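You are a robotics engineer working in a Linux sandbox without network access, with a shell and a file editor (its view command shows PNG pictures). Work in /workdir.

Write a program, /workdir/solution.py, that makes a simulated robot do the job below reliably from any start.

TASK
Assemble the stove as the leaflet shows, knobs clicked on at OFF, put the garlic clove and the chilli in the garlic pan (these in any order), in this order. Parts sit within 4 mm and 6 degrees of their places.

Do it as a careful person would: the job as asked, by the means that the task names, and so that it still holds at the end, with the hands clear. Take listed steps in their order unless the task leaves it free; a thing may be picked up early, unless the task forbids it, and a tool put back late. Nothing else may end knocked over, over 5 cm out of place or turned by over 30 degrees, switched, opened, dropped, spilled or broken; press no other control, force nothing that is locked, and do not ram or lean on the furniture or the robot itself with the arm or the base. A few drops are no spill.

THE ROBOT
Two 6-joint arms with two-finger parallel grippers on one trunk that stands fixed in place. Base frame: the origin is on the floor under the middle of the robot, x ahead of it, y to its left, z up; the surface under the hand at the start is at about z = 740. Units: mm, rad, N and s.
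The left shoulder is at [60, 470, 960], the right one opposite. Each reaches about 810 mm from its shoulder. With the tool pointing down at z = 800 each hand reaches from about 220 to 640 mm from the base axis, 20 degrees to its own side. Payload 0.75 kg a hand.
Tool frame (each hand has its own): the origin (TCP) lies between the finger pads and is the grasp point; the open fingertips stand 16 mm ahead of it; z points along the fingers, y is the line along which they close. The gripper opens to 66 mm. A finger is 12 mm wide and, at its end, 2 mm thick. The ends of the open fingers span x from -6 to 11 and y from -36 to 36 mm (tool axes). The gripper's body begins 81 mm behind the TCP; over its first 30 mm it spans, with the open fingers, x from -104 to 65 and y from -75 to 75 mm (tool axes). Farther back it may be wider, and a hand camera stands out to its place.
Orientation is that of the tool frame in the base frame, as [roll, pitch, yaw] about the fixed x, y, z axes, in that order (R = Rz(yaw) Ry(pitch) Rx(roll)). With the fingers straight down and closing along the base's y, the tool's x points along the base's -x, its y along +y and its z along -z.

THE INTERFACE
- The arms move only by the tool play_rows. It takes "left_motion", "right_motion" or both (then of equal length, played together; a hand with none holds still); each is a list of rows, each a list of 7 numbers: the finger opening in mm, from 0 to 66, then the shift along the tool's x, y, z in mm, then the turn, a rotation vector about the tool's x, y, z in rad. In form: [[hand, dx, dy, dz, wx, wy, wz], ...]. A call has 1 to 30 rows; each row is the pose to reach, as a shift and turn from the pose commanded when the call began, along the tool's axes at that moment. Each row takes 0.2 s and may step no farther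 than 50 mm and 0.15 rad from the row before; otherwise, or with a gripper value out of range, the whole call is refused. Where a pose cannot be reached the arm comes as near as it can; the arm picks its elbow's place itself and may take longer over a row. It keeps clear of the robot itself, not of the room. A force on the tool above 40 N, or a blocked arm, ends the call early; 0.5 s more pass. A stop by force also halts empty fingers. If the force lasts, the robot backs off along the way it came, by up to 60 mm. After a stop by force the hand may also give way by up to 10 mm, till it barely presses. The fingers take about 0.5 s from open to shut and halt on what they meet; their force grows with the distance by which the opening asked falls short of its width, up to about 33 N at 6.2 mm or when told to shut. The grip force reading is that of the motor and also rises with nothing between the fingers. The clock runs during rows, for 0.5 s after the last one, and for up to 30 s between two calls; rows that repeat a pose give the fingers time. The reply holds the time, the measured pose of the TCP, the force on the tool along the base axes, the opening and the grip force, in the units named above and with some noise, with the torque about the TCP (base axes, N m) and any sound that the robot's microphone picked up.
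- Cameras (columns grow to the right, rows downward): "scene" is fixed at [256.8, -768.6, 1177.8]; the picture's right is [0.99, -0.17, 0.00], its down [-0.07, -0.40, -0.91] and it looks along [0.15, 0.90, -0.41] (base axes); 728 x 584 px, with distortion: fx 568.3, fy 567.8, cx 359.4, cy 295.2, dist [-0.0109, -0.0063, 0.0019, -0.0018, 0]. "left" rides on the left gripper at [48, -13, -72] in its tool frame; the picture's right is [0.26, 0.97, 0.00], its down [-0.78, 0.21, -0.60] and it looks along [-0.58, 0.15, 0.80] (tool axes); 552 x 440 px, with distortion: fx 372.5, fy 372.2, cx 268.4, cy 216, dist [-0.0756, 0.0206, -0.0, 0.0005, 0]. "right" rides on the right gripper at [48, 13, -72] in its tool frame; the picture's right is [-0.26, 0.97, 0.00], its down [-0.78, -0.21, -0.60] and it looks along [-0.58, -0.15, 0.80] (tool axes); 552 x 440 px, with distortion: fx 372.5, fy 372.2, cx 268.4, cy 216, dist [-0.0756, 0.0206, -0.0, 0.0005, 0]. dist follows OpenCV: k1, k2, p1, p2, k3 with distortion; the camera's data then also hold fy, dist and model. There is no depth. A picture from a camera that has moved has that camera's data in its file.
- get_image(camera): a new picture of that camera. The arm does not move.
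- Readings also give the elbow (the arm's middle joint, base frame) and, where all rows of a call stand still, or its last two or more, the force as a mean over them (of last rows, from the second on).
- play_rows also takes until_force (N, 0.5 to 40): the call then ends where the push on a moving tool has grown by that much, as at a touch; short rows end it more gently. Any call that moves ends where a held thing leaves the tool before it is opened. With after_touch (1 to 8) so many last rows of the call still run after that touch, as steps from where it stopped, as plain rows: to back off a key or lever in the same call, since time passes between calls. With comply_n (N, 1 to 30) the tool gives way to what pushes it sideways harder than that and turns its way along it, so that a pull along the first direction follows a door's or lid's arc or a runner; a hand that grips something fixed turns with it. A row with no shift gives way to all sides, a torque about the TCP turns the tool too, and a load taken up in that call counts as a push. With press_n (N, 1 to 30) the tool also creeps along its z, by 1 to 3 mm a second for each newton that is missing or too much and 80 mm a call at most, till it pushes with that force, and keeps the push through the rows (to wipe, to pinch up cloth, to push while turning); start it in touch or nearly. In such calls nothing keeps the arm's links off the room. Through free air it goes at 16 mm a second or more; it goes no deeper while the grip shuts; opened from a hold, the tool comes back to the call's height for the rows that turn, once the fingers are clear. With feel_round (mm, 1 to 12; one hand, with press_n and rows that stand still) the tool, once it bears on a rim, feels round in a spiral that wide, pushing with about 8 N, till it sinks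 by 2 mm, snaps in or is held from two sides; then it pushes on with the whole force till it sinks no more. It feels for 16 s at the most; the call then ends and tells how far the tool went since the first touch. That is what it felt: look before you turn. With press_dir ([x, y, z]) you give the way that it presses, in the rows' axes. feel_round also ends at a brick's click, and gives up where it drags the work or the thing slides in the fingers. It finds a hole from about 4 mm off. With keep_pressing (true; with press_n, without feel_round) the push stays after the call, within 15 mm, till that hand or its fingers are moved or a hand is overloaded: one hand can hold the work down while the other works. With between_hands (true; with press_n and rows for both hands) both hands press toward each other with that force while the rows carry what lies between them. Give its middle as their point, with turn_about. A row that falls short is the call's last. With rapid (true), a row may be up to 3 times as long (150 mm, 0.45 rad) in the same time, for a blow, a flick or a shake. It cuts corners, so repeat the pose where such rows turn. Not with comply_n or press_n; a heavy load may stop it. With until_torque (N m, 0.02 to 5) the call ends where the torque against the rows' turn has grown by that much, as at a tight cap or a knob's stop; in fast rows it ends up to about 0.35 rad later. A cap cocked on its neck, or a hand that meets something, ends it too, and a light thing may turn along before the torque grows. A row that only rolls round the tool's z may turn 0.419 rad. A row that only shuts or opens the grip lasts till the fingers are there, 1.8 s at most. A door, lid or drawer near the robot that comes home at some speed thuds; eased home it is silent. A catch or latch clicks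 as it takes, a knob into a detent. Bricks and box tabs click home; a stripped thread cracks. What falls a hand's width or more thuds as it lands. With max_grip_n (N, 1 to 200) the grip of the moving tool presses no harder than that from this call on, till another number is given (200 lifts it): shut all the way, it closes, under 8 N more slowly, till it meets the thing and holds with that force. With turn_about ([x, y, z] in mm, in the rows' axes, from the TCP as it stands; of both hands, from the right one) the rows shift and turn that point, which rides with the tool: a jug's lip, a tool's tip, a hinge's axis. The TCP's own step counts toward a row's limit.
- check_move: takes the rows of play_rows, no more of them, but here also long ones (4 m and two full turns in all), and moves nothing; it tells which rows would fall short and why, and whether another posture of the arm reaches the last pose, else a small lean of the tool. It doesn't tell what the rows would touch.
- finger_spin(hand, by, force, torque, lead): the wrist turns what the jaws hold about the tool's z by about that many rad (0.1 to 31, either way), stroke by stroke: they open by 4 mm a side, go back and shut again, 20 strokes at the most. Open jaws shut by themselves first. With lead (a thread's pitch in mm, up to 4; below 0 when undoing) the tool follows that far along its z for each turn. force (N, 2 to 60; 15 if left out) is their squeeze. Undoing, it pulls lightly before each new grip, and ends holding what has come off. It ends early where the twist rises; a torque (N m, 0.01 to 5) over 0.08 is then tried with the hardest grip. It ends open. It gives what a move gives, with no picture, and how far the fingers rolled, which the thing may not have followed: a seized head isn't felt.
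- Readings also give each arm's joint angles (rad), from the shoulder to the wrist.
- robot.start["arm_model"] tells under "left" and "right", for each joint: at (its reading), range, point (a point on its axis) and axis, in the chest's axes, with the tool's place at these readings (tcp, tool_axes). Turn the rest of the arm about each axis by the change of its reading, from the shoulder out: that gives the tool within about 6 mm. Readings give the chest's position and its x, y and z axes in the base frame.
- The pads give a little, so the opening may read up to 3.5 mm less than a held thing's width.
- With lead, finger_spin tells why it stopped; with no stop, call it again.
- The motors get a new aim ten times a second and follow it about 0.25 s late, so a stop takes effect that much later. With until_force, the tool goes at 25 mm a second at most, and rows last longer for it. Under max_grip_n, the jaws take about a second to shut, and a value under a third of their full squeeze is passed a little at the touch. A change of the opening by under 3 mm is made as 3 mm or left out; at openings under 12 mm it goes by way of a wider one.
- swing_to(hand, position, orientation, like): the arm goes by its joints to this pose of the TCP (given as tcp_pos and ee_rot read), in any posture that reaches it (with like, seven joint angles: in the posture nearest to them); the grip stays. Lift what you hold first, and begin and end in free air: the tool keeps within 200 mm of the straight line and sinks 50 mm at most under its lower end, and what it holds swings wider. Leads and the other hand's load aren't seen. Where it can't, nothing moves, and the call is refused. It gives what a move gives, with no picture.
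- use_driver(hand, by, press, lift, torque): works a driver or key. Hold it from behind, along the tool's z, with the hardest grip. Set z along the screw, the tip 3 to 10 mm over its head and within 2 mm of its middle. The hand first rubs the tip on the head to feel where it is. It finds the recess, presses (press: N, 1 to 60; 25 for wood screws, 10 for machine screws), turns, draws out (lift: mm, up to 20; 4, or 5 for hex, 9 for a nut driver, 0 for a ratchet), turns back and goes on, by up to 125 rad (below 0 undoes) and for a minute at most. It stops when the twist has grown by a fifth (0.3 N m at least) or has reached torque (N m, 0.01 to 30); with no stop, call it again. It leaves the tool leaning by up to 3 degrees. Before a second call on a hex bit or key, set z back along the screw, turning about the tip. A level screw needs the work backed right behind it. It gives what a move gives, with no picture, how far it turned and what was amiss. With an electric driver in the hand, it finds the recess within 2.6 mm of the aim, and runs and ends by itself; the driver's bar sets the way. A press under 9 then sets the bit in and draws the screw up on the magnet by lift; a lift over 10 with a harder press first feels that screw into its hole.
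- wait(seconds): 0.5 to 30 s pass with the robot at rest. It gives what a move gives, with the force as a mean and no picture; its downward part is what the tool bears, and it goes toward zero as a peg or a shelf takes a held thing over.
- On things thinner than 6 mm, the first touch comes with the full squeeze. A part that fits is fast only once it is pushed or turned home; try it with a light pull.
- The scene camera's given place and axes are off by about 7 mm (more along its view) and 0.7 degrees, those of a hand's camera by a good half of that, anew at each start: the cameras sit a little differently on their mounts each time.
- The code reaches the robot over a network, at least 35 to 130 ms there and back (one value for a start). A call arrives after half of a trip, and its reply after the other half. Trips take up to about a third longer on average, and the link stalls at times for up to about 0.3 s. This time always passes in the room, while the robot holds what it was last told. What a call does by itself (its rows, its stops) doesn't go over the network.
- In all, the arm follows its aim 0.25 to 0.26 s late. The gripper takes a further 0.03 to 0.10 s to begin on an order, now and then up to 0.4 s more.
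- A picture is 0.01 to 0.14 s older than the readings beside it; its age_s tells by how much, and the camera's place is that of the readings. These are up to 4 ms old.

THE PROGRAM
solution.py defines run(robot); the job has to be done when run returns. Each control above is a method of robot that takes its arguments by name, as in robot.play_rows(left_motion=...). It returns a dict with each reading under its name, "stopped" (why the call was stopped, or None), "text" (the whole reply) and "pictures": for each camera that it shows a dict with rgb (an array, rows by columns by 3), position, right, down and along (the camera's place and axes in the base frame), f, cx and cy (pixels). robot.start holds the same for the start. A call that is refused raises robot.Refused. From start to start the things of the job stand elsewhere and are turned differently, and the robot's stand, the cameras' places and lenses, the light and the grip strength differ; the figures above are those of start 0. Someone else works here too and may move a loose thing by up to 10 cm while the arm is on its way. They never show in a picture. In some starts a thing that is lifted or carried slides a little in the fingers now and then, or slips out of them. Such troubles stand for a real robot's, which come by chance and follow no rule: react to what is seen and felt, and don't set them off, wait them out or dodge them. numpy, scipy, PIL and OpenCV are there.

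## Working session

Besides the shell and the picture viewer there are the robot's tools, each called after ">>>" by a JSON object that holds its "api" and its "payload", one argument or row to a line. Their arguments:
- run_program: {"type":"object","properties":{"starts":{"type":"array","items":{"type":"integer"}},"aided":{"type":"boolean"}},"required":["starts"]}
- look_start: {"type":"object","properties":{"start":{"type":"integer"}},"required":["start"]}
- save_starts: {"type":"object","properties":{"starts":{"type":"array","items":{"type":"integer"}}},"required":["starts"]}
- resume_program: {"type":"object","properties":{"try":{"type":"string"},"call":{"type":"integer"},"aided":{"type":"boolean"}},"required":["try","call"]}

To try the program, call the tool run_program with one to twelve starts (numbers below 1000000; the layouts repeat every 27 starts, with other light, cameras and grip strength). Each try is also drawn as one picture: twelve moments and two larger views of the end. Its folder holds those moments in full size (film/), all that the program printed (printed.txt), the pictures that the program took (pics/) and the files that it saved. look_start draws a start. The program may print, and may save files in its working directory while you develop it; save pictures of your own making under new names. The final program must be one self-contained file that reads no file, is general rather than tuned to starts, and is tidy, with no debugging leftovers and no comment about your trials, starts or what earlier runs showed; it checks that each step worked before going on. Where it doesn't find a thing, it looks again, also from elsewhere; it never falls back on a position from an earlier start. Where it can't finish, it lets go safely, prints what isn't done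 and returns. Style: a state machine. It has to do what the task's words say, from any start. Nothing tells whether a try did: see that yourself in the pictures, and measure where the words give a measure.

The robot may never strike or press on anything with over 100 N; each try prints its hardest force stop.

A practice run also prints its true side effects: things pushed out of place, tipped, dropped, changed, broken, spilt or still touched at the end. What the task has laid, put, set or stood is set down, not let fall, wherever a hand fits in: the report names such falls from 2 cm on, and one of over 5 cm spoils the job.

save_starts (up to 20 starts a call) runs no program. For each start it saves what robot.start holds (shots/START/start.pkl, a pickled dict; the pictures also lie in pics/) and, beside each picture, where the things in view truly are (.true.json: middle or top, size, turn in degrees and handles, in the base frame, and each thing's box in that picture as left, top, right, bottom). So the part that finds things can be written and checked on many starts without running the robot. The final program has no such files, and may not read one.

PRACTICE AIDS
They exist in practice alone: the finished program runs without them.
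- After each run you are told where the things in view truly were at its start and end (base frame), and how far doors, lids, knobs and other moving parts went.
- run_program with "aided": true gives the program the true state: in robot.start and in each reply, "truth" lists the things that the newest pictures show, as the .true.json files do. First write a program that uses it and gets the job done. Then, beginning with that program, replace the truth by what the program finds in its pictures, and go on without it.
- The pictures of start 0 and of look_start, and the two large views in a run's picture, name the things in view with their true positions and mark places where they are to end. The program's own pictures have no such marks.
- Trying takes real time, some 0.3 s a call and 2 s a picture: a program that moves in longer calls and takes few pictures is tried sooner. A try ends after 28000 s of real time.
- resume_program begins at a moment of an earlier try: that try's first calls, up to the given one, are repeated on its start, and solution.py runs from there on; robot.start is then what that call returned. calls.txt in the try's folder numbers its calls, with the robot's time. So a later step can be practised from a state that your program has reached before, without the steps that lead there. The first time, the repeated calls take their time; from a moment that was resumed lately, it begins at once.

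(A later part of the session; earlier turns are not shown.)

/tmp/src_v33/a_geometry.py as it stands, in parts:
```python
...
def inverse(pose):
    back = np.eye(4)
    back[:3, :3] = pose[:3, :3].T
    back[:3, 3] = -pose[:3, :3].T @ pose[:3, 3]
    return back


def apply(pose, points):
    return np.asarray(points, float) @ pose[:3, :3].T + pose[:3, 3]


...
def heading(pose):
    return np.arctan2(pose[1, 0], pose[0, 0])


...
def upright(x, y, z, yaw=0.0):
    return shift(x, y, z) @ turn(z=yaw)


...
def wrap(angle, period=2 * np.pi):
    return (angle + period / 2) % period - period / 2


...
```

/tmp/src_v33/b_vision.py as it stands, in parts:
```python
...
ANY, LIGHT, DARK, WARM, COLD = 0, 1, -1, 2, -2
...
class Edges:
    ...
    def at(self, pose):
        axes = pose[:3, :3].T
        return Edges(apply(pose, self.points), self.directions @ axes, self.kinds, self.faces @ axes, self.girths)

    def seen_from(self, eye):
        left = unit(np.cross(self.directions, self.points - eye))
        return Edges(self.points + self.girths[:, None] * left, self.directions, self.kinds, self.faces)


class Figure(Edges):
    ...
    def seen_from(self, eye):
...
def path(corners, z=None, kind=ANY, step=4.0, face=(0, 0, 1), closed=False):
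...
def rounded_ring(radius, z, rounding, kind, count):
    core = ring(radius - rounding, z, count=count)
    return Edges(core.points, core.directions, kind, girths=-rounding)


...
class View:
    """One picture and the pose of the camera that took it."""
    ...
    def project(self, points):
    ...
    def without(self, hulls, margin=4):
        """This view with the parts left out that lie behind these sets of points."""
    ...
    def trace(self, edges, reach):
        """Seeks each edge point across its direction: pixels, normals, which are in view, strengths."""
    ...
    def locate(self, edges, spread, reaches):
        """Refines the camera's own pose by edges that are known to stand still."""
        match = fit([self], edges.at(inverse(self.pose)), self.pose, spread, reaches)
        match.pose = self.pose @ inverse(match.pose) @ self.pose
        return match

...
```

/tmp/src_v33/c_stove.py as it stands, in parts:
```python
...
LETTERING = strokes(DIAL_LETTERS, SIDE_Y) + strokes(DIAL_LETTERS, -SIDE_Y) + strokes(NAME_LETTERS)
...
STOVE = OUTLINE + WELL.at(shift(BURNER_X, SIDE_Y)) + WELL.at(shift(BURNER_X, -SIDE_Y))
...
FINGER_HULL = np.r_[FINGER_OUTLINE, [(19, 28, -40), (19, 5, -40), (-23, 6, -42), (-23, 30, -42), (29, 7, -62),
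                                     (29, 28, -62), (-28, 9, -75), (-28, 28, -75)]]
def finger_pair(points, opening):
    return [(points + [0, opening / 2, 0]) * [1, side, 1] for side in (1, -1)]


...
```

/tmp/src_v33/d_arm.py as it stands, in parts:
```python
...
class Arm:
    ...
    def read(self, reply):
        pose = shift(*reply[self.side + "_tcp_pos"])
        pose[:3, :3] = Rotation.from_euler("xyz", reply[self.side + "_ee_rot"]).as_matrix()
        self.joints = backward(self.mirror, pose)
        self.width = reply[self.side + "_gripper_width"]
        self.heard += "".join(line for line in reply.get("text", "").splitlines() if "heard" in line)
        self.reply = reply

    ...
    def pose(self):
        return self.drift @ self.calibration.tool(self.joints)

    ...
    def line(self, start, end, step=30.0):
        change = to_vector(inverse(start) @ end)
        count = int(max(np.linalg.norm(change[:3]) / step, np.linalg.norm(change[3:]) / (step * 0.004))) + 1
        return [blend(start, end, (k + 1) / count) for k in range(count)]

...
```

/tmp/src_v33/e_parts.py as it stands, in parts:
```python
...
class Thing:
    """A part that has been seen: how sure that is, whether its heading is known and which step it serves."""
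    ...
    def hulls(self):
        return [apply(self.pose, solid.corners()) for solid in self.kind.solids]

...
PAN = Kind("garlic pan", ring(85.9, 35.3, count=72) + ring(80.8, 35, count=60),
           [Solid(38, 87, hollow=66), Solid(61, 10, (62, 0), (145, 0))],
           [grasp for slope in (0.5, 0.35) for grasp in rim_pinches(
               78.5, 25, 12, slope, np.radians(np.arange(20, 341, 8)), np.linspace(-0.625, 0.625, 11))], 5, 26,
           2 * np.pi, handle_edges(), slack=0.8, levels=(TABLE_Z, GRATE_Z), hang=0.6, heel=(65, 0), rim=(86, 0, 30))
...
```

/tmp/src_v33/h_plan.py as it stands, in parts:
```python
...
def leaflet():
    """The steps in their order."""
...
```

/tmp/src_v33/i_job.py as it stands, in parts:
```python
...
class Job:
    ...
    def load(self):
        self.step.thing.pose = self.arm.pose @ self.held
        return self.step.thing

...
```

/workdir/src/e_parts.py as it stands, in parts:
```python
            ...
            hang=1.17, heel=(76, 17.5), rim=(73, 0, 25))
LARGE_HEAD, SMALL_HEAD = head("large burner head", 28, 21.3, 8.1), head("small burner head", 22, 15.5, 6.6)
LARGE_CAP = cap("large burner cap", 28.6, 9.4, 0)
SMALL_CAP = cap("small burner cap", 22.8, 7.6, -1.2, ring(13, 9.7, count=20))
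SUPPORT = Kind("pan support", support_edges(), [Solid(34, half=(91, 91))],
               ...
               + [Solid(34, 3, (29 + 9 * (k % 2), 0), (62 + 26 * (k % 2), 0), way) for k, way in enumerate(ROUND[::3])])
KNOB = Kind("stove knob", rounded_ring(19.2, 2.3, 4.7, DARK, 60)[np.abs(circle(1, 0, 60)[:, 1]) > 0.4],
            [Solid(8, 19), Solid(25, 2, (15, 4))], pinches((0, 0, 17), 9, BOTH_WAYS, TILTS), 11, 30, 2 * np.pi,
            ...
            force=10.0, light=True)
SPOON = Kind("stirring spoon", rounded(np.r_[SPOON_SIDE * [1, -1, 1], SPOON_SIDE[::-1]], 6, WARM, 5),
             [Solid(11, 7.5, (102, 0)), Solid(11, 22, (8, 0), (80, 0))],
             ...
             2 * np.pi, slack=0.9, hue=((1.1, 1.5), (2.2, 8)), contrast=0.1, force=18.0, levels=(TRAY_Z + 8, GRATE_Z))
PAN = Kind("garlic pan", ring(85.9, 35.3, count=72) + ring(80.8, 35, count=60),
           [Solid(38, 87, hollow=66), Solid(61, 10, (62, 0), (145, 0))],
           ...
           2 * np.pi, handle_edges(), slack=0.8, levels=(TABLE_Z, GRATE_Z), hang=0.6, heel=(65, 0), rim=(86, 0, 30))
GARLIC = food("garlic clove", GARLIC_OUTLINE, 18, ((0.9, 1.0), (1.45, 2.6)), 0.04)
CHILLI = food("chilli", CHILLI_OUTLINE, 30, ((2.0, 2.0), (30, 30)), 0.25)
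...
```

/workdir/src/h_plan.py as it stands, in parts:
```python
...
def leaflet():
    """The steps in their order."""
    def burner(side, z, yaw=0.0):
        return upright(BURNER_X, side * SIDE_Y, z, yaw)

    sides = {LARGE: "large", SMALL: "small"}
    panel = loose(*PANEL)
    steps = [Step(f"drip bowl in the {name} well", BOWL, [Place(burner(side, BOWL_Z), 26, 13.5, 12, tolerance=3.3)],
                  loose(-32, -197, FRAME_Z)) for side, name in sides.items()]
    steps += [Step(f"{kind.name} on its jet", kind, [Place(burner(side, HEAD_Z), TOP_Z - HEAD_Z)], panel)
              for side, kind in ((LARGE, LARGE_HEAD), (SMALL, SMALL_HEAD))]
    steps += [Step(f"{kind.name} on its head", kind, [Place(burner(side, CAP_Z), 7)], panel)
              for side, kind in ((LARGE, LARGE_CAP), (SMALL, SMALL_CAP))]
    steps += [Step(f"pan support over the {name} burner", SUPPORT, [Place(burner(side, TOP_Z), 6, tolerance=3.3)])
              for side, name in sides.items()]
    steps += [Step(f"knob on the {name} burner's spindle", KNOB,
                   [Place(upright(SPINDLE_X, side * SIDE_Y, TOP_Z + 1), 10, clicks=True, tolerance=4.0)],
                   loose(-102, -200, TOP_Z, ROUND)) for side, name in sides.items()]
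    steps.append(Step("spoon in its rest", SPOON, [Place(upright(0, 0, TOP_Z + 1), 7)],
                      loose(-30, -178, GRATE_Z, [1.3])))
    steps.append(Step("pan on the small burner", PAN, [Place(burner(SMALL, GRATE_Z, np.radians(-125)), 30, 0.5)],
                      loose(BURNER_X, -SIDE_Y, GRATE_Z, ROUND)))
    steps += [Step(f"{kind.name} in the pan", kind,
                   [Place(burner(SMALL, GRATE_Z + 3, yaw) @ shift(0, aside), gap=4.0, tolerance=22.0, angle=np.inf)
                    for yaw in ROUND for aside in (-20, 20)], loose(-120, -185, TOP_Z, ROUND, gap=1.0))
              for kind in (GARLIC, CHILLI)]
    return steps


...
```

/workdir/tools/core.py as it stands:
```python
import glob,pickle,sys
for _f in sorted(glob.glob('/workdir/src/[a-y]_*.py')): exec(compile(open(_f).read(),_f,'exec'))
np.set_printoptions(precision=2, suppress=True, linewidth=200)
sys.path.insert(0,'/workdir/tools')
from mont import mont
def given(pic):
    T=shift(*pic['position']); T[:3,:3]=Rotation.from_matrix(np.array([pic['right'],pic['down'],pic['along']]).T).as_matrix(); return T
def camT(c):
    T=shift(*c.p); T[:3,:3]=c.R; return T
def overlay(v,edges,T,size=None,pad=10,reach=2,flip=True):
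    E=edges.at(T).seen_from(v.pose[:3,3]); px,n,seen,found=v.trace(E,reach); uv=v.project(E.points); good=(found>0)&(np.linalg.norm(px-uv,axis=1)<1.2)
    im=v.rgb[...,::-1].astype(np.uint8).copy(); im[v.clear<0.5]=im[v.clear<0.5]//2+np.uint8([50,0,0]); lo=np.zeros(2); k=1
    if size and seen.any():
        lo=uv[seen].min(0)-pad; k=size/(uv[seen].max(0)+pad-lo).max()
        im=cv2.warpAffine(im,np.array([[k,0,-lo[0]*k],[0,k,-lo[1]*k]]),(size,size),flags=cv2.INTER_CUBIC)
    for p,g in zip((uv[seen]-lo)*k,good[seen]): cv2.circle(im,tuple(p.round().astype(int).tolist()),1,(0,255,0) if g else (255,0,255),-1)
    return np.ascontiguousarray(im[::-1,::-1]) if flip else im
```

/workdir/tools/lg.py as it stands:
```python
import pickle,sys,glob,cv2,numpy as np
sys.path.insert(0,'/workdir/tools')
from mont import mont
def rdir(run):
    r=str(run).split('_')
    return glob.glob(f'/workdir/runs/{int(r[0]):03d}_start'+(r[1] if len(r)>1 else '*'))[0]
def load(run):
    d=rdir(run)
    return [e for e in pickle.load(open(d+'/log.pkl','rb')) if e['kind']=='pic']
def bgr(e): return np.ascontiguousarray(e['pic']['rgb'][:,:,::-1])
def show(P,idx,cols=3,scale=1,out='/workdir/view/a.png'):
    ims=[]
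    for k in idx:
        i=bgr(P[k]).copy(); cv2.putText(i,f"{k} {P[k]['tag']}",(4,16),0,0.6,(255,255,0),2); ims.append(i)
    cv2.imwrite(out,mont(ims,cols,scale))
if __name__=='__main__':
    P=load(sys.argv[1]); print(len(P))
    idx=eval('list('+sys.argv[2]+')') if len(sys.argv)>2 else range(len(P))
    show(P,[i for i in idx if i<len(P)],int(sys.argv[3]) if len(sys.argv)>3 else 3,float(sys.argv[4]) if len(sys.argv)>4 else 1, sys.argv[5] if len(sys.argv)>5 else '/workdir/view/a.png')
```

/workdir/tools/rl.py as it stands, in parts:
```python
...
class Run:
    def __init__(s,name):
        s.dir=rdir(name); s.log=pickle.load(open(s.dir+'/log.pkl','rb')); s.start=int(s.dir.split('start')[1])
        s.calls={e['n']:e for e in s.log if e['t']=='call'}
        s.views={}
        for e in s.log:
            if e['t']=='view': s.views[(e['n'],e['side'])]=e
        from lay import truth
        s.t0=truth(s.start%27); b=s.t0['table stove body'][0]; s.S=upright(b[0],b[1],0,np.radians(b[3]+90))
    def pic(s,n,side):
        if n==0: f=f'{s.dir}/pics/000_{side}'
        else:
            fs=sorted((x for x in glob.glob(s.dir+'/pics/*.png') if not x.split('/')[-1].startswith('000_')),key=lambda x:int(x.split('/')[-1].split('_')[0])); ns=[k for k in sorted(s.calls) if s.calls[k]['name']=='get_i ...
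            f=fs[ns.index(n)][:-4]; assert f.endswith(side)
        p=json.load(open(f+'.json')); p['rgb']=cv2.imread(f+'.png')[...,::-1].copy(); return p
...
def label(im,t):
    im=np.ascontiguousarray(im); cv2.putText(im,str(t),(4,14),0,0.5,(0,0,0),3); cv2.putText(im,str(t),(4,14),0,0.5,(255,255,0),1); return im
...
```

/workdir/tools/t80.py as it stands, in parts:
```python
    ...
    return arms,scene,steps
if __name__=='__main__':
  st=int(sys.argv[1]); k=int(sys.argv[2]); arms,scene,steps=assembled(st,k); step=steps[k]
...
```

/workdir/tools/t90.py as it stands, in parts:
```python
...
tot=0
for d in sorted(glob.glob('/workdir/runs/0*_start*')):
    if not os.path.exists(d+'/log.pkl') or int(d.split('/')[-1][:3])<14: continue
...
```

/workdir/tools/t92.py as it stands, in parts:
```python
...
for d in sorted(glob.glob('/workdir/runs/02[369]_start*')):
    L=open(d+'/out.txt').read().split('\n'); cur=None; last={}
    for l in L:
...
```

```bash
cd /workdir/tools; cat > t94.py <<'E'
"""final pan offset: truth (frame from body, knobs, heads) against the last measure"""
from rl import *
import os,re
def frame(last):
    b=last['table stove body'][0]; S=upright(*b['centre'][:2],0,np.radians(b['yaw']+90))
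    ref={'stove knob':[(-104,130),(-104,-130)],'large burner head':[(35,130)],'small burner head':[(35,-130)],'table stove body':[(0,0)],'large burner cap':[(35,130)],'small burner cap':[(35,-130)]}
    A=[];B=[]
    for k,gs in ref.items():
        for t in last.get(k,[]):
            p=apply(inverse(S),t['centre'])[:2]
            for g in gs:
                if np.linalg.norm(p-g)<6: A.append(g);B.append(t['centre'][:2])
    A=np.array(A,float);B=np.array(B,float)
    f=lambda x:(apply(upright(x[0],x[1],0,x[2]),np.c_[A,0*A[:,0]])[:,:2]-B).ravel()
    x=least_squares(f,[*S[:2,3],heading(S)]).x
    return upright(x[0],x[1],0,x[2])
def lasts(r,upto=10**9):
    last={}
    for n in sorted(r.calls):
        if n>upto: break
        now={}
        for t in r.calls[n]['o'].get('truth') or []: now.setdefault(t['name'],[]).append(t)
        for name,ts in now.items():
            c=lambda t:np.array(t.get('centre',t.get('top')))
            old=sorted(last.get(name,[]),key=lambda o:-min(np.linalg.norm(c(o)-c(t)) for t in ts))
            last[name]=(ts+old)[:max(len(ts),2 if name in('stove knob','drip bowl','pan support') else 1)]
    return last
if __name__=='__main__':
  out=[]
  for d in sorted(glob.glob('/workdir/runs/0*_start*')):
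    if not os.path.exists(d+'/log.pkl') or int(d.split('/')[-1][:3])<int(sys.argv[1]) or 'JUDGE OK' not in open(d+'/out.txt').read(): continue
    r=Run(d.split('/')[-1].replace('start','').lstrip('0')); last=lasts(r); S=frame(last)
    p=apply(inverse(S),last['pan'][0]['top'])[:2]-[35,-130]; yaw=last['pan'][0]['yaw']+90-np.degrees(heading(S))+35
    m=[e for e in r.log if e['t']=='mark' and e['kind']=='garlic pan' and e['tag']=='track'][-1]
    q=m['pose'][:2,3]-[35,-130]; sp=apply(inverse(S),last['stirring spoon'][0]['centre'])[:2]
    gp=apply(inverse(S),last['garlic pan'][0]['centre'])[:2]-apply(upright(35,-130,0,np.radians(-125)),(64,0,0))[:2]
    print(d[-12:],'true',p.round(1),'%.1f yaw %.1f'%(np.linalg.norm(p),yaw),'mid',gp.round(1),'%.1f'%np.linalg.norm(gp),'| meas',q.round(1),'err',(q-p).round(1),'| spoon',sp.round(1)); out.append(np.r_[p,q-p,np.linalg.norm(gp)])
  out=np.array(out); print(out.mean(0),out.std(0),np.sort(np.linalg.norm(out[:,:2],axis=1))[-8:],np.sort(out[:,4])[-8:])
E
OMP_NUM_THREADS=1 python t94.py 20
```

```text
/021_start43 true [ 0.2 -2.3] 2.4 yaw 2.2 mid [ 2.2 -3.4] 4.1 | meas [-0. -2.] err [-0.2  0.4] | spoon [0.  0.2]
s/021_start6 true [ 0.5 -1.6] 1.7 yaw 1.2 mid [ 1.5 -2.7] 3.1 | meas [ 0.3 -1.4] err [-0.2  0.2] | spoon [ 1.3 -0.1]
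026_start101 true [1.8 0.6] 1.9 yaw 0.3 mid [2.7 0.2] 2.7 | meas [1.3 0.3] err [-0.5 -0.3] | spoon [-1.2  0.8]
026_start102 true [-0.4 -1.5] 1.6 yaw -0.8 mid [-0.7 -1.6] 1.7 | meas [-2.1 -2.9] err [-1.6 -1.4] | spoon [0.4 0.3]
026_start103 true [-0.8  1.2] 1.4 yaw 0.6 mid [-0.2  0.7] 0.7 | meas [-1.3  1.2] err [-0.6  0. ] | spoon [0.8 0.4]
026_start104 true [-0.2  0.1] 0.2 yaw -0.5 mid [-0.7  0.3] 0.7 | meas [-0.7  0.4] err [-0.5  0.3] | spoon [0.9 0.2]
029_start108 true [ 1.5 -0.2] 1.5 yaw 1.1 mid [ 2.3 -1.2] 2.6 | meas [ 0.4 -0.9] err [-1.1 -0.7] | spoon [ 2.6 -0.6]
029_start109 true [-0.9 -1.1] 1.4 yaw -0.2 mid [-0.8 -1.2] 1.4 | meas [-2.8 -2.3] err [-1.9 -1.2] | spoon [ 0.5 -0. ]
029_start110 true [ 1.9 -0.2] 1.9 yaw 0.5 mid [ 2.1 -0.1] 2.1 | meas [1.3 0.2] err [-0.6  0.4] | spoon [0.9 0.5]
029_start111 true [-0.4  2.5] 2.6 yaw 2.8 mid [2.9 0.6] 3.0 | meas [-1.4  1.6] err [-1.  -0.9] | spoon [ 1.1 -1.4]
029_start112 true [-0.3 -0.1] 0.3 yaw -0.3 mid [-0.9 -0.2] 0.9 | meas [-1.8 -1.5] err [-1.5 -1.3] | spoon [-0.   0.4]
029_start113 true [ 1.2 -0.6] 1.3 yaw -1.7 mid [0.4 0.5] 0.7 | meas [ 0.3 -0.8] err [-0.9 -0.2] | spoon [0.4 1.2]
029_start115 true [-1.1  0.5] 1.2 yaw -1.2 mid [-1.1  0.6] 1.3 | meas [-1.9 -0.1] err [-0.8 -0.6] | spoon [0.8 1.2]
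029_start123 true [-0.9  0.6] 1.1 yaw 2.6 mid [ 1.4 -0.3] 1.4 | meas [-1.5 -0.1] err [-0.6 -0.7] | spoon [0.7 0.3]
029_start126 true [ 1.2 -1.9] 2.3 yaw 0.9 mid [ 1.1 -2.9] 3.1 | meas [ 0.3 -1. ] err [-1.   0.9] | spoon [0.1 0.7]
029_start131 true [-0.1  1.3] 1.3 yaw 0.6 mid [1.4 0.3] 1.5 | meas [-0.3 -0.1] err [-0.2 -1.5] | spoon [-0.2  0.4]
033_start116 true [ 0.5 -0. ] 0.5 yaw -2.6 mid [-1.3  1.4] 1.9 | meas [0.9 0. ] err [0.4 0.1] | spoon [ 1.1 -1. ]
033_start117 true [1.6 0.8] 1.8 yaw 0.6 mid [1.2 0.9] 1.5 | meas [0.1 1.3] err [-1.5  0.5] | spoon [ 0.2 -1. ]
033_start118 true [-2.1  0.9] 2.3 yaw 1.7 mid [-0.8 -0.1] 0.8 | meas [-2.8  0.4] err [-0.7 -0.5] | spoon [-0.7 -0.5]
033_start119 true [-0.7  1.5] 1.7 yaw 1.7 mid [0.7 0.5] 0.8 | meas [-1.7  0.7] err [-1.  -0.8] | spoon [0.7 0.1]
033_start120 true [ 0.1 -0.1] 0.2 yaw 1.8 mid [ 1.5 -1.2] 1.9 | meas [-0.8  0.2] err [-1.   0.3] | spoon [ 0.4 -0.6]
033_start121 true [0.2 0.7] 0.7 yaw -0.6 mid [-0.6  0.8] 0.9 | meas [-1.4 -0.2] err [-1.6 -0.9] | spoon [ 2.  -0.7]
033_start122 true [-0.5 -0. ] 0.5 yaw -0.3 mid [-1.2 -0.1] 1.2 | meas [-1.  -1.3] err [-0.4 -1.3] | spoon [-0.1  0.5]
033_start125 true [-0.8 -0. ] 0.8 yaw -0.1 mid [-1.   0.1] 1.1 | meas [-1.5 -0.9] err [-0.8 -0.9] | spoon [-1.3 -0.3]
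033_start127 true [-0.1 -0.9] 0.9 yaw 0.5 mid [ 0.2 -0.6] 0.6 | meas [-0.1 -0.5] err [0.1 0.4] | spoon [-0.7  1. ]
033_start128 true [ 0.1 -1.6] 1.6 yaw 1.3 mid [ 1. -2.] 2.2 | meas [-0.8 -0.9] err [-0.9  0.7] | spoon [ 2.  -0.3]
033_start129 true [2.9 1.4] 3.2 yaw 2.3 mid [4.8 0.4] 4.8 | meas [ 1.  -0.1] err [-1.9 -1.5] | spoon [-0.3 -0. ]
[ 0.17 -0.   -0.84 -0.39  1.81] [1.1  1.15 0.56 0.72 1.07] [1.8  1.93 1.94 2.28 2.34 2.35 2.57 3.24] [2.24 2.59 2.74 2.97 3.06 3.11 4.06 4.78]
```

```bash
cd /workdir/tools; cat > t95.py <<'E'
"""error of tracks of seated parts"""
from t94 import *
res={}
for d in sorted(glob.glob('/workdir/runs/0*_start*')):
    if not os.path.exists(d+'/log.pkl') or int(d.split('/')[-1][:3])<int(sys.argv[1]) or 'JUDGE OK' not in open(d+'/out.txt').read(): continue
    r=Run(d.split('/')[-1].replace('start','').lstrip('0')); S=frame(lasts(r)); line={}
    for e in r.log:
        if e['t']=='mark' and e['tag']=='track' and e['pose'][2,3]>780 and e['pose'][1,3]>-160 and e['kind'] not in('garlic clove','chilli'):
            name='pan' if e['kind']=='garlic pan' else e['kind']
            ts=[apply(inverse(S),t.get('centre',t.get('top'))) for t in r.calls[e['n']]['o'].get('truth') or [] if t['name']==name]
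            if not ts: continue
            err=min(((e['pose'][:2,3]-t[:2]) for t in ts),key=np.linalg.norm)
            if np.linalg.norm(err)<10:
                k=name+('L' if e['pose'][1,3]>50 else ''); res.setdefault(k,[]).append(err); line.setdefault(k,[]).append(np.linalg.norm(err))
    print(d[-12:],' '.join('%s %.1f'%(''.join(w[0] for w in k.split())+k[-1:],max(v)) for k,v in sorted(line.items())))
for k,v in sorted(res.items()): v=np.array(v); print(k,len(v),v.mean(0),v.std(0),np.percentile(np.linalg.norm(v,axis=1),[50,90,100]))
E
OMP_NUM_THREADS=1 python t95.py 26; sed -n '/#374 REVIEW/,+12p' ../runs/033_start120/out.txt | cut -c1-160;  grep -B6 '#374 REVIEW' ../runs/033_start120/out.txt | cut -c1-160
```

```text
026_start101 dbl 0.9 dbL 0.8 lbcL 0.0 lbhL 0.8 pn 2.2 pst 1.2 psL 1.2 sbcp 1.4 sbhd 1.0 ssn 2.1 skb 0.9 skL 0.9
026_start102 dbl 0.6 dbL 0.9 lbcL 0.3 lbhL 1.1 pn 2.2 pst 0.9 psL 0.8 sbcp 0.7 sbhd 0.7 ssn 1.9 skb 1.0 skL 1.2
026_start103 dbl 0.8 dbL 0.8 lbcL 0.6 lbhL 0.7 pn 1.4 pst 1.1 psL 0.3 sbcp 0.6 sbhd 1.2 ssn 2.0 skb 0.5 skL 1.2
026_start104 dbl 0.7 dbL 0.5 lbcL 0.3 lbhL 0.5 pn 1.8 pst 1.0 psL 0.6 sbcp 0.5 sbhd 1.1 ssn 1.2 skb 1.0 skL 0.7
029_start108 dbl 0.3 dbL 1.2 lbcL 0.4 lbhL 1.3 pn 1.7 pst 1.1 psL 1.2 sbcp 1.0 sbhd 1.0 ssn 0.8 skb 1.1 skL 0.7
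029_start109 dbl 1.0 dbL 0.9 lbcL 1.0 lbhL 0.9 pn 2.5 pst 0.7 psL 0.6 sbcp 0.8 sbhd 0.8 ssn 1.7 skb 0.5 skL 0.7
029_start110 dbl 0.7 dbL 0.4 lbcL 1.0 lbhL 1.6 pn 0.7 pst 0.4 psL 0.8 sbcp 0.8 sbhd 0.5 ssn 1.0 skb 0.5 skL 0.7
029_start111 dbl 1.3 dbL 0.3 lbcL 0.5 lbhL 1.2 pn 2.3 pst 0.5 psL 0.9 sbcp 0.6 sbhd 0.8 ssn 0.6 skb 0.7 skL 0.5
029_start112 dbl 1.5 dbL 0.9 lbcL 0.5 lbhL 1.5 pn 2.0 pst 1.1 psL 0.8 sbcp 0.8 sbhd 1.3 ssn 1.9 skb 0.8 skL 1.1
029_start113 dbl 0.5 dbL 0.4 lbcL 0.4 lbhL 0.7 pn 1.5 pst 0.4 psL 1.1 sbcp 0.7 sbhd 0.4 ssn 0.6 skb 0.5 skL 1.4
029_start115 dbl 1.0 dbL 0.8 lbcL 0.6 lbhL 0.7 pn 3.8 pst 0.8 psL 0.5 sbcp 1.3 sbhd 0.8 ssn 1.2 skb 0.3 skL 1.0
029_start123 dbl 0.7 dbL 1.6 lbcL 1.0 lbhL 1.4 pn 2.2 pst 0.8 psL 1.2 sbcp 0.3 sbhd 0.5 ssn 2.0 skb 0.5 skL 1.1
029_start126 dbl 0.3 dbL 0.7 lbcL 1.0 lbhL 0.8 pn 2.0 pst 0.6 psL 0.8 sbcp 0.5 sbhd 0.8 ssn 1.1 skb 0.7 skL 0.4
029_start131 dbl 0.6 dbL 1.1 lbcL 0.2 lbhL 1.2 pn 1.5 pst 1.0 psL 1.4 sbcp 1.0 sbhd 0.9 ssn 1.1 skb 1.1 skL 1.0
033_start116 dbl 1.0 dbL 1.1 lbcL 1.1 lbhL 0.6 pn 4.6 pst 0.8 psL 0.5 sbcp 0.8 sbhd 1.0 ssn 1.4 skb 1.1 skL 0.7
033_start117 dbl 1.9 dbL 0.8 lbcL 0.4 lbhL 0.7 pn 1.6 pst 1.4 psL 1.1 sbcp 3.0 sbhd 5.3 ssn 0.9 skb 0.7 skL 0.5
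033_start118 dbl 0.9 dbL 0.9 lbcL 0.7 lbhL 1.3 pn 1.1 pst 0.3 psL 0.1 sbcp 0.8 sbhd 0.7 ssn 1.4 skb 0.7 skL 0.6
033_start119 dbl 0.8 dbL 0.4 lbcL 0.5 lbhL 0.8 pn 1.4 pst 1.2 psL 0.9 sbcp 1.3 sbhd 1.5 ssn 1.3 skb 1.2 skL 0.5
033_start120 dbl 0.6 dbL 1.1 lbcL 0.8 lbhL 1.5 pn 1.0 pst 1.1 psL 0.8 sbcp 1.3 sbhd 1.2 ssn 1.7 skb 0.3 skL 0.7
033_start121 dbl 0.8 dbL 0.9 lbcL 0.5 lbhL 0.9 pn 2.2 pst 0.5 psL 0.4 sbcp 0.6 sbhd 0.8 ssn 1.0 skb 0.5 skL 0.7
033_start122 dbl 1.0 dbL 0.6 lbcL 1.1 lbhL 1.3 pn 1.4 pst 1.0 psL 1.2 sbcp 0.9 sbhd 1.1 ssn 1.6 skb 1.1 skL 1.3
033_start125 dbl 0.4 dbL 0.5 lbcL 1.4 lbhL 0.4 pn 2.9 pst 0.5 psL 0.9 sbcp 1.5 sbhd 0.7 ssn 1.1 skb 0.3 skL 0.4
033_start127 dbl 2.7 dbL 3.1 lbcL 2.8 lbhL 2.5 pn 5.9 pst 2.1 psL 2.1 sbcp 1.2 sbhd 2.7 ssn 2.6 skb 0.8 skL 0.8
033_start128 dbl 0.4 dbL 0.7 lbcL 1.0 lbhL 0.6 pn 1.1 pst 0.4 psL 0.2 sbcp 0.7 sbhd 0.6 ssn 1.1 skb 0.5 skL 0.7
033_start129 dbl 0.3 dbL 1.3 lbcL 0.9 lbhL 1.5 pn 2.4 pst 0.3 psL 1.2 sbcp 0.5 sbhd 1.0 ssn 1.5 skb 0.6 skL 1.0
drip bowl 91 [ 0.26 -0.42] [0.45 0.47] [0.64 1.03 2.68]
drip bowlL 79 [ 0.38 -0.39] [0.55 0.46] [0.72 1.09 3.12]
large burner capL 42 [-0.22 -0.32] [0.66 0.57] [0.55 1.05 2.8 ]
large burner headL 36 [ 0.77 -0.09] [0.59 0.61] [0.9  1.52 2.47]
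pan 164 [-0.84 -0.43] [0.8 0.8] [1.14 2.16 5.86]
pan support 53 [ 0.5  -0.29] [0.41 0.42] [0.73 1.17 2.1 ]
pan supportL 54 [0.51 0.  ] [0.46 0.47] [0.7  1.19 2.1 ]
small burner cap 50 [ 0.05 -0.05] [0.76 0.78] [0.79 1.34 3.02]
small burner head 67 [ 1.22 -1.14] [0.84 1.36] [1.22 4.11 5.34]
stirring spoon 86 [ 1.01 -0.07] [0.54 0.42] [1.07 1.78 2.56]
stove knob 54 [ 0.5  -0.13] [0.38 0.35] [0.72 1.04 1.25]
stove knobL 52 [0.7  0.03] [0.3  0.33] [0.71 1.15 1.4 ]
#374 REVIEW CHECK (35.0 -129.7 824.7|3.7 -4.6 45)
   #383 track d[-0.2  0.  -0.1] 0.85 (34.9 -129.5 825.6|4.2 -5.6 45) was (0.1 -0.2 -0.9|3.7 -4.6 0) T(37 -130 827|0 -45)
   #385 track d[-0.1 -0.  -0. ] 0.83 (35.3 -130.4 826.3|2.9 -3.8 45) was (-0.3 0.9 -0.7|4.2 -5.6 -0) T(37 -130 827|0 -45)
#386 RELOCATE False (365.1 209.3 0.0|0.0 0.0 -6)
   CHECK FAILED PLAN 1.16
#393 t=743 PLAN small burner cap on its head try 4 left cost 0.5 tilt 3 from (35.6 -130.3 825.5|1.4 -2.6 45) to (35.0 -130.0 821.8|0.0 0.0 45) 
   #395 track d[0. 0. 0.] 0.85 (35.5 -129.7 825.3|1.4 -2.2 45) was (0.1 -0.6 0.2|1.4 -2.6 -0) T(37 -130 827|0 -45)
   #399 grasp CARRY w 45.9 4.0 (-0.0 -0.8 1.2|-0.1 0.5 -0)
   #402 load d[0. 0. 0.] 0.93  slid (-1.0 0.6 0.4|0.1 2.9 -0) at (33.6 -130.3 850.9|-1.5 1.5 45) T(34 -130 854|2 -45) w 45.9
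     #403 bring 14: (0.1 0.8 13.5|0.0 -0.1 -0) [-4.7, 5.4, -0.9]
   #404 load d[0. 0. 0.] 0.94  slid (-1.0 0.8 0.6|0.2 2.7 -0) at (35.7 -129.3 835.5|0.3 -0.3 45) T(37 -129 839|1 -45) w 45.9
     #409 bring 11: (0.9 -0.8 12.0|-0.2 0.3 -0) [2.5, -4.1, -1.1]
     #410 bring 5: (0.1 0.1 6.9|-0.1 0.3 0) [1.2, -1.1, 2.6]
   CHECK done 0.33
#373 PLAN -> State.REVIEW pan support over the small burner
   #375 track d[-0.1  0.  -0.1] 0.91 (35.4 -127.6 793.1|-0.1 -0.2 -30) was (0.1 0.0 -0.1|-0.0 -0.2 0) T(36 -127 805|0 -119)
   #377 track d[-0.   0.1 -0. ] 0.94 (35.4 -127.4 793.3|-0.5 -0.3 -30) was (0.1 -0.2 -0.2|-0.1 -0.2 0) T(36 -127 805|0 -119)
   #379 track d[-0.2 -0.  -0.1] 0.84 (35.3 -130.3 822.1|2.3 -2.5 45) was (0.1 -0.1 -0.2|1.3 -1.5 0) T(37 -130 827|0 -45)
   #381 track d[-0.2 -0.1 -0.1] 0.71 (35.5 -129.3 822.4|2.5 -2.7 45) was (-0.2 -1.0 -0.3|2.3 -2.5 -0) T(37 -130 827|0 -45)
#374 REVIEW CHECK (35.0 -129.7 824.7|3.7 -4.6 45)
```

```bash
cd /workdir/tools; cat > t96.py <<'E'
"""collect the last pan views"""
from t94 import *
out=[]
for d in sorted(glob.glob('/workdir/runs/0*_start*')):
    if not os.path.exists(d+'/log.pkl') or int(d.split('/')[-1][:3])<21 or 'JUDGE OK' not in open(d+'/out.txt').read(): continue
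    if 'RELOCATE True' in open(d+'/out.txt').read(): continue
    r=Run(d.split('/')[-1].replace('start','').lstrip('0')); S=frame(lasts(r))
    for e in r.log:
        if e['t']=='mark' and e['tag']=='track' and e['kind']=='garlic pan' and e['pose'][2,3]>830 and r.calls[e['n']]['name']=='get_image':
            T={t['name']:t for t in r.calls[e['n']]['o'].get('truth') or []}
            if 'pan' not in T: continue
            p=apply(inverse(S),T['pan']['top']); yaw=np.radians(T['pan']['yaw']+90)-heading(S)-np.pi/2
            side=r.calls[e['n']]['kw']['camera']; ve=r.views[(e['n'],side)]
            out.append(dict(run=d[-12:],n=e['n'],pic=r.pic(e['n'],side),ve=ve,pose=e['pose'],true=upright(p[0],p[1],844,yaw),side=side))
pickle.dump(out,open('/tmp/panviews.pkl','wb')); print(len(out))
E
OMP_NUM_THREADS=1 python t96.py
cat > t97.py <<'E'
from rl import *
D=pickle.load(open('/tmp/panviews.pkl','rb'))
steps=leaflet(); fixed=[Thing(s.kind,s.places[0].pose) for s in steps[:11]]
def mk(d):
    e=d['ve']; tool=e['pose']@inverse(e['mount'])
    return View(d['pic'],e['pose']).without(apply(tool,h) for h in finger_pair(FINGER_HULL,e['width']))
def bare(v,d): return v.without(h for t in fixed+[Thing(PAN,d['pose'])] for h in t.hulls())
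def meas(v,d):
    spread=(2.5,2.5,1.5,0.01,0.01,min(0.1,3/PAN.radius))
    return PAN.near(v,d['pose'],d['pose'],spread,10)
VAR={'none':None,'far .8':(400,(0.8,0.8,0.6,0.003,0.003,0.003),(6,4,2.5,2)),'far 2':(400,(2,2,1.5,0.005,0.005,0.005),(6,4,2.5,2)),'far 2 r3':(400,(2,2,1.5,0.005,0.005,0.005),(4,3,2.5,2))}
if __name__=='__main__':
  R={k:[] for k in VAR}
  for d in D:
    v0=mk(d)
    if v0.pose[2,3]<1050: continue
    s='%s %4d %s'%(d['run'],d['n'],v0.pose[:3,3].round())
    for k,o in VAR.items():
        v=copy.copy(v0); f=''
        if o:
            near=np.linalg.norm(LETTERING.points-v.pose[:3,3],axis=1)<o[0]
            m=bare(v,d).locate(STOVE+LETTERING[near],o[1],o[2]); v.pose=m.pose; f='%d %.2f'%(m.visible.sum(),m.found)
        t=meas(v,d); err=np.r_[(t.pose-d['true'])[:3,3],np.degrees(wrap(heading(t.pose)-heading(d['true'])))]; R[k].append(err); s+=' | %s %s'%(err[:2].round(1),f)
    if len(sys.argv)>1: print(s)
  for k,v in R.items(): v=np.array(v); print(k,len(v),v.mean(0),v.std(0),np.percentile(np.linalg.norm(v[:,:2],axis=1),[50,90,100]))
E
OMP_NUM_THREADS=1 python t97.py v | tail -45
```

```text
170
033_start118  579 [ -63. -230. 1163.] | [-0.8 -1.2]  | [-0.8 -0.9] 220 0.98 | [-0.8 -0.8] 220 0.98 | [-0.8 -0.8] 220 0.98
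033_start118  581 [ -30. -143. 1170.] | [-0.7 -0.4]  | [-0.5 -0.1] 177 0.97 | [-0.5 -0.1] 177 0.98 | [-0.5 -0.1] 177 0.98
033_start118  602 [ -74. -160. 1164.] | [-0.8  0.2]  | [-0.6  0.4] 153 0.97 | [-0.5  0.3] 154 0.97 | [-0.5  0.3] 154 0.97
033_start118  604 [ -67. -227. 1164.] | [-0.7 -0.7]  | [-0.6 -0.4] 223 0.97 | [-0.7 -0.3] 224 0.97 | [-0.7 -0.3] 224 0.97
033_start118  723 [ -76. -162. 1163.] | [-0.7  0.3]  | [-0.6  0.4] 154 0.97 | [-0.5  0.3] 154 0.97 | [-0.5  0.3] 154 0.97
033_start118  725 [ -67. -226. 1163.] | [-0.7 -0.6]  | [-0.7 -0.3] 226 0.98 | [-0.7 -0.3] 227 0.98 | [-0.7 -0.2] 227 0.98
033_start119  562 [ -93. -144. 1154.] | [-0.6 -0.1]  | [-0.4  0.2] 137 0.96 | [-0.4  0.1] 138 0.96 | [-0.4  0.1] 138 0.96
033_start119  564 [-119. -232. 1145.] | [-0.6 -0.7]  | [-0.5 -0.3] 110 1.00 | [-0.5 -0.2] 109 1.00 | [-0.5 -0.2] 109 1.00
033_start119  586 [ -93. -139. 1158.] | [-0.9 -0.2]  | [-0.8  0.1] 146 0.97 | [-0.8 -0. ] 147 0.95 | [-0.8 -0. ] 147 0.95
033_start119  588 [-122. -230. 1143.] | [-1.1 -0.8]  | [-1.  -0.5] 112 1.00 | [-1.1 -0.3] 112 1.00 | [-1.1 -0.3] 112 1.00
033_start119  677 [ -94. -139. 1153.] | [-0.9 -0.1]  | [-0.8  0.2] 148 0.97 | [-0.7  0.1] 148 0.97 | [-0.8  0.1] 148 0.97
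033_start119  679 [-121. -229. 1144.] | [-1.  -0.8]  | [-0.9 -0.5] 113 0.99 | [-1.  -0.4] 113 1.00 | [-0.9 -0.4] 113 1.00
033_start120  610 [ -87. -127. 1152.] | [-0.5  0.3]  | [-0.4  0.5] 134 0.97 | [-0.4  0.4] 134 0.98 | [-0.4  0.4] 134 0.99
033_start120  612 [-125. -213. 1144.] | [-0.5 -0.3]  | [-0.7 -0. ] 95 0.99 | [-0.7  0.1] 95 0.99 | [-0.6  0.1] 95 0.99
033_start120  634 [ -85. -122. 1155.] | [-0.9  0.2]  | [-0.8  0.5] 144 0.95 | [-0.8  0.4] 143 0.97 | [-0.8  0.4] 143 0.97
033_start120  732 [ -86. -123. 1155.] | [-1.   0.3]  | [-0.9  0.6] 141 0.95 | [-0.9  0.4] 141 0.95 | [-0.9  0.4] 141 0.95
033_start121  593 [-117.  -86. 1134.] | [-1.5  0.4]  | [-1.5  0.8] 63 0.92 | [-1.5  0.6] 62 0.95 | [-1.5  0.6] 62 0.95
033_start121  595 [-196. -215. 1097.] | [-2.2 -0.9]  | [-2.5 -0.4] 56 0.91 | [-2.3 -0.3] 57 0.91 | [-2.4 -0.3] 57 0.91
033_start121  635 [-121.  -83. 1135.] | [-0.7 -0.1]  | [-0.8  0.2] 82 0.93 | [-0.8  0.1] 82 0.94 | [-0.8  0.1] 82 0.94
033_start121  637 [-182. -205. 1115.] | [-1.4 -1.1]  | [-1.6 -0.9] 77 0.97 | [-1.5 -0.9] 77 0.99 | [-1.5 -0.9] 77 0.99
033_start121  657 [-119.  -81. 1134.] | [-1.5  0.3]  | [-1.4  0.6] 82 0.95 | [-1.4  0.5] 82 0.95 | [-1.3  0.5] 82 0.95
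033_start121  659 [-182. -208. 1115.] | [-1.7 -0.5]  | [-1.9 -0.5] 78 0.99 | [-1.7 -0.5] 78 0.99 | [-1.7 -0.5] 78 0.99
033_start121  782 [-104. -104. 1135.] | [-1. -0.]  | [-1.   0.2] 119 0.97 | [-1.   0.2] 119 0.97 | [-1.   0.2] 119 0.97
033_start121  784 [-181. -209. 1104.] | [-1.7 -1. ]  | [-1.8 -0.5] 80 0.94 | [-1.6 -0.5] 80 0.94 | [-1.6 -0.5] 80 0.94
033_start122  589 [ -92. -140. 1155.] | [-0.5 -0.6]  | [-0.4 -0.2] 144 0.92 | [-0.4 -0.3] 144 0.93 | [-0.4 -0.3] 144 0.91
033_start122  591 [ -97. -224. 1155.] | [-0.5 -1.4]  | [-0.3 -1. ] 165 0.94 | [-0.4 -1. ] 165 0.94 | [-0.4 -1. ] 165 0.95
033_start122  678 [ -95. -138. 1156.] | [-0.5 -0.6]  | [-0.4 -0.2] 145 0.94 | [-0.4 -0.3] 145 0.95 | [-0.4 -0.3] 145 0.95
033_start122  680 [ -98. -222. 1156.] | [-0.5 -1.4]  | [-0.3 -1. ] 157 0.92 | [-0.4 -0.9] 158 0.92 | [-0.4 -0.9] 158 0.92
033_start125  572 [ -94. -141. 1151.] | [3.3 1.1]  | [-0.8  0.3] 138 0.93 | [-0.8  0.2] 138 0.94 | [-0.8  0.2] 138 0.93
033_start125  574 [-121. -237. 1144.] | [-1.1 -1.1]  | [-1.  -0.7] 119 0.99 | [-1.  -0.5] 120 0.99 | [-1.  -0.5] 120 1.00
033_start125  576 [ -31. -110. 1164.] | [-0.6  0.2]  | [-0.3  0.4] 169 0.96 | [-0.4  0.4] 169 0.96 | [-0.4  0.4] 169 0.96
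033_start125  694 [-100. -141. 1155.] | [-0.9  0. ]  | [-0.8  0.3] 144 0.97 | [-0.8  0.2] 144 0.97 | [-0.8  0.2] 144 0.97
033_start125  696 [ -98. -228. 1156.] | [-0.9 -0.9]  | [-0.8 -0.6] 206 0.98 | [-0.9 -0.5] 207 0.96 | [-0.9 -0.5] 207 0.96
033_start128  544 [-102. -105. 1141.] | [-0.9  0.8]  | [-0.8  0.9] 98 0.96 | [-0.8  0.9] 97 0.96 | [-0.8  0.9] 97 0.96
033_start128  614 [-102. -103. 1143.] | [-0.9  0.7]  | [-0.8  1. ] 102 0.94 | [-0.8  0.9] 103 0.94 | [-0.8  0.9] 103 0.94
033_start129  633 [-109. -117. 1141.] | [-1.4  0.2]  | [-1.2  0.6] 105 0.95 | [-1.2  0.6] 105 0.95 | [-1.2  0.6] 105 0.95
033_start129  635 [-172. -226. 1114.] | [-1.6 -0.9]  | [-1.7 -0.3] 74 1.00 | [-1.6 -0.2] 74 1.00 | [-1.6 -0.2] 74 1.00
033_start129  655 [-110. -111. 1147.] | [-1.7 -0.2]  | [-1.6  0. ] 96 0.96 | [-1.6 -0. ] 96 0.97 | [-1.6  0. ] 96 0.97
033_start129  657 [-173. -220. 1113.] | [-2.  -1.3]  | [-2.3 -1. ] 76 1.00 | [-2.3 -0.9] 76 0.99 | [-2.3 -0.9] 76 0.97
033_start129  754 [-110. -111. 1142.] | [-1.9 -0.2]  | [-1.6 -0. ] 110 0.96 | [-1.5 -0.1] 110 0.96 | [-1.6 -0.1] 110 0.96
033_start129  756 [-171. -221. 1115.] | [-2.  -1.5]  | [-2.4 -1. ] 79 0.97 | [-2.4 -0.9] 79 0.99 | [-2.4 -0.9] 79 1.00
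none 161 [-0.89 -0.4   0.29 -0.82] [0.73 0.72 0.39 0.71] [1.16 2.17 4.77]
far .8 161 [-0.83 -0.12 -0.05 -0.79] [0.7  0.64 0.3  0.7 ] [1.01 1.92 4.45]
far 2 161 [-0.82 -0.13 -0.44 -0.8 ] [0.68 0.57 0.44 0.7 ] [0.97 1.84 4.4 ]
far 2 r3 161 [-0.82 -0.16 -0.45 -0.8 ] [0.65 0.6  0.42 0.74] [0.96 1.86 4.75]
```

```bash
cd /workdir/tools; cat > t98.py <<'E'
from t97 import *
V=[]
for d in D:
    v=mk(d)
    if v.pose[2,3]<1050: continue
    m=bare(v,d).locate(STOVE+LETTERING,(0.8,0.8,0.6,0.003,0.003,0.003),(6,4,2.5,2)); 
    if m.found>0.8: v.pose=m.pose; V.append((v,d))
print(len(V))
def fitring(r0,z0,kind=ANY,reach=2.0):
    rows=[]
    x=np.array([r0,z0,0.0])
    for it in range(3):
        obs=[]
        for v,d in V:
            E=rounded_ring(x[0],x[1],x[2],kind,72).seen_from(apply(inverse(d['true']),v.pose[:3,3])).at(d['true'])
            px,n,seen,s=v.trace(E,reach); obs.append((v,d,px,n,seen&(s>0.03)))
        def f(x):
            o=[]
            for v,d,px,n,ok in obs:
                E=rounded_ring(x[0],x[1],x[2],kind,72).seen_from(apply(inverse(d['true']),v.pose[:3,3])).at(d['true'])
                o.append((((v.project(E.points)-px)*n).sum(1))[ok])
            return np.concatenate(o)
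        for fixg in (True,False):
            g=(lambda y:f(np.r_[y,0])) if fixg else f
            s=least_squares(g,x[:2] if fixg else x,loss='soft_l1',f_scale=0.5,diff_step=1e-3); print(r0,z0,it,s.x,'rms',np.sqrt(np.mean(s.fun**2)),len(s.fun))
        x=s.x
fitring(85.9,35.3); fitring(80.8,35)
ims=[label(overlay(v,PAN.edges,d['true'],600),d['run']) for v,d in V[::40]]
cv2.imwrite('../view/a.png',np.vstack([np.hstack(ims[:2]),np.hstack(ims[2:4])]))
E
OMP_NUM_THREADS=1 python t98.py
```

```text
161
85.9 35.3 0 [86.3  33.93] rms 0.7095026914186073 9368
85.9 35.3 0 [86.38 34.29 -1.8 ] rms 0.6917349971837826 9368
85.9 35.3 1 [86.35 33.84] rms 0.7264801176261659 9579
85.9 35.3 1 [86.44 34.27 -2.11] rms 0.6984260196953849 9579
85.9 35.3 2 [86.36 33.84] rms 0.728657722841964 9572
85.9 35.3 2 [86.45 34.28 -2.18] rms 0.6987233409628113 9572
80.8 35 0 [81.26 33.48] rms 0.6387658239211101 9808
80.8 35 0 [81.33 33.81 -1.62] rms 0.6227427636489506 9808
80.8 35 1 [81.3  33.29] rms 0.5628510389567992 9982
80.8 35 1 [81.36 33.6  -1.49] rms 0.5459918116030288 9982
80.8 35 2 [81.3  33.29] rms 0.5614575632378359 9983
80.8 35 2 [81.37 33.59 -1.46] rms 0.5455249764857947 9983
```

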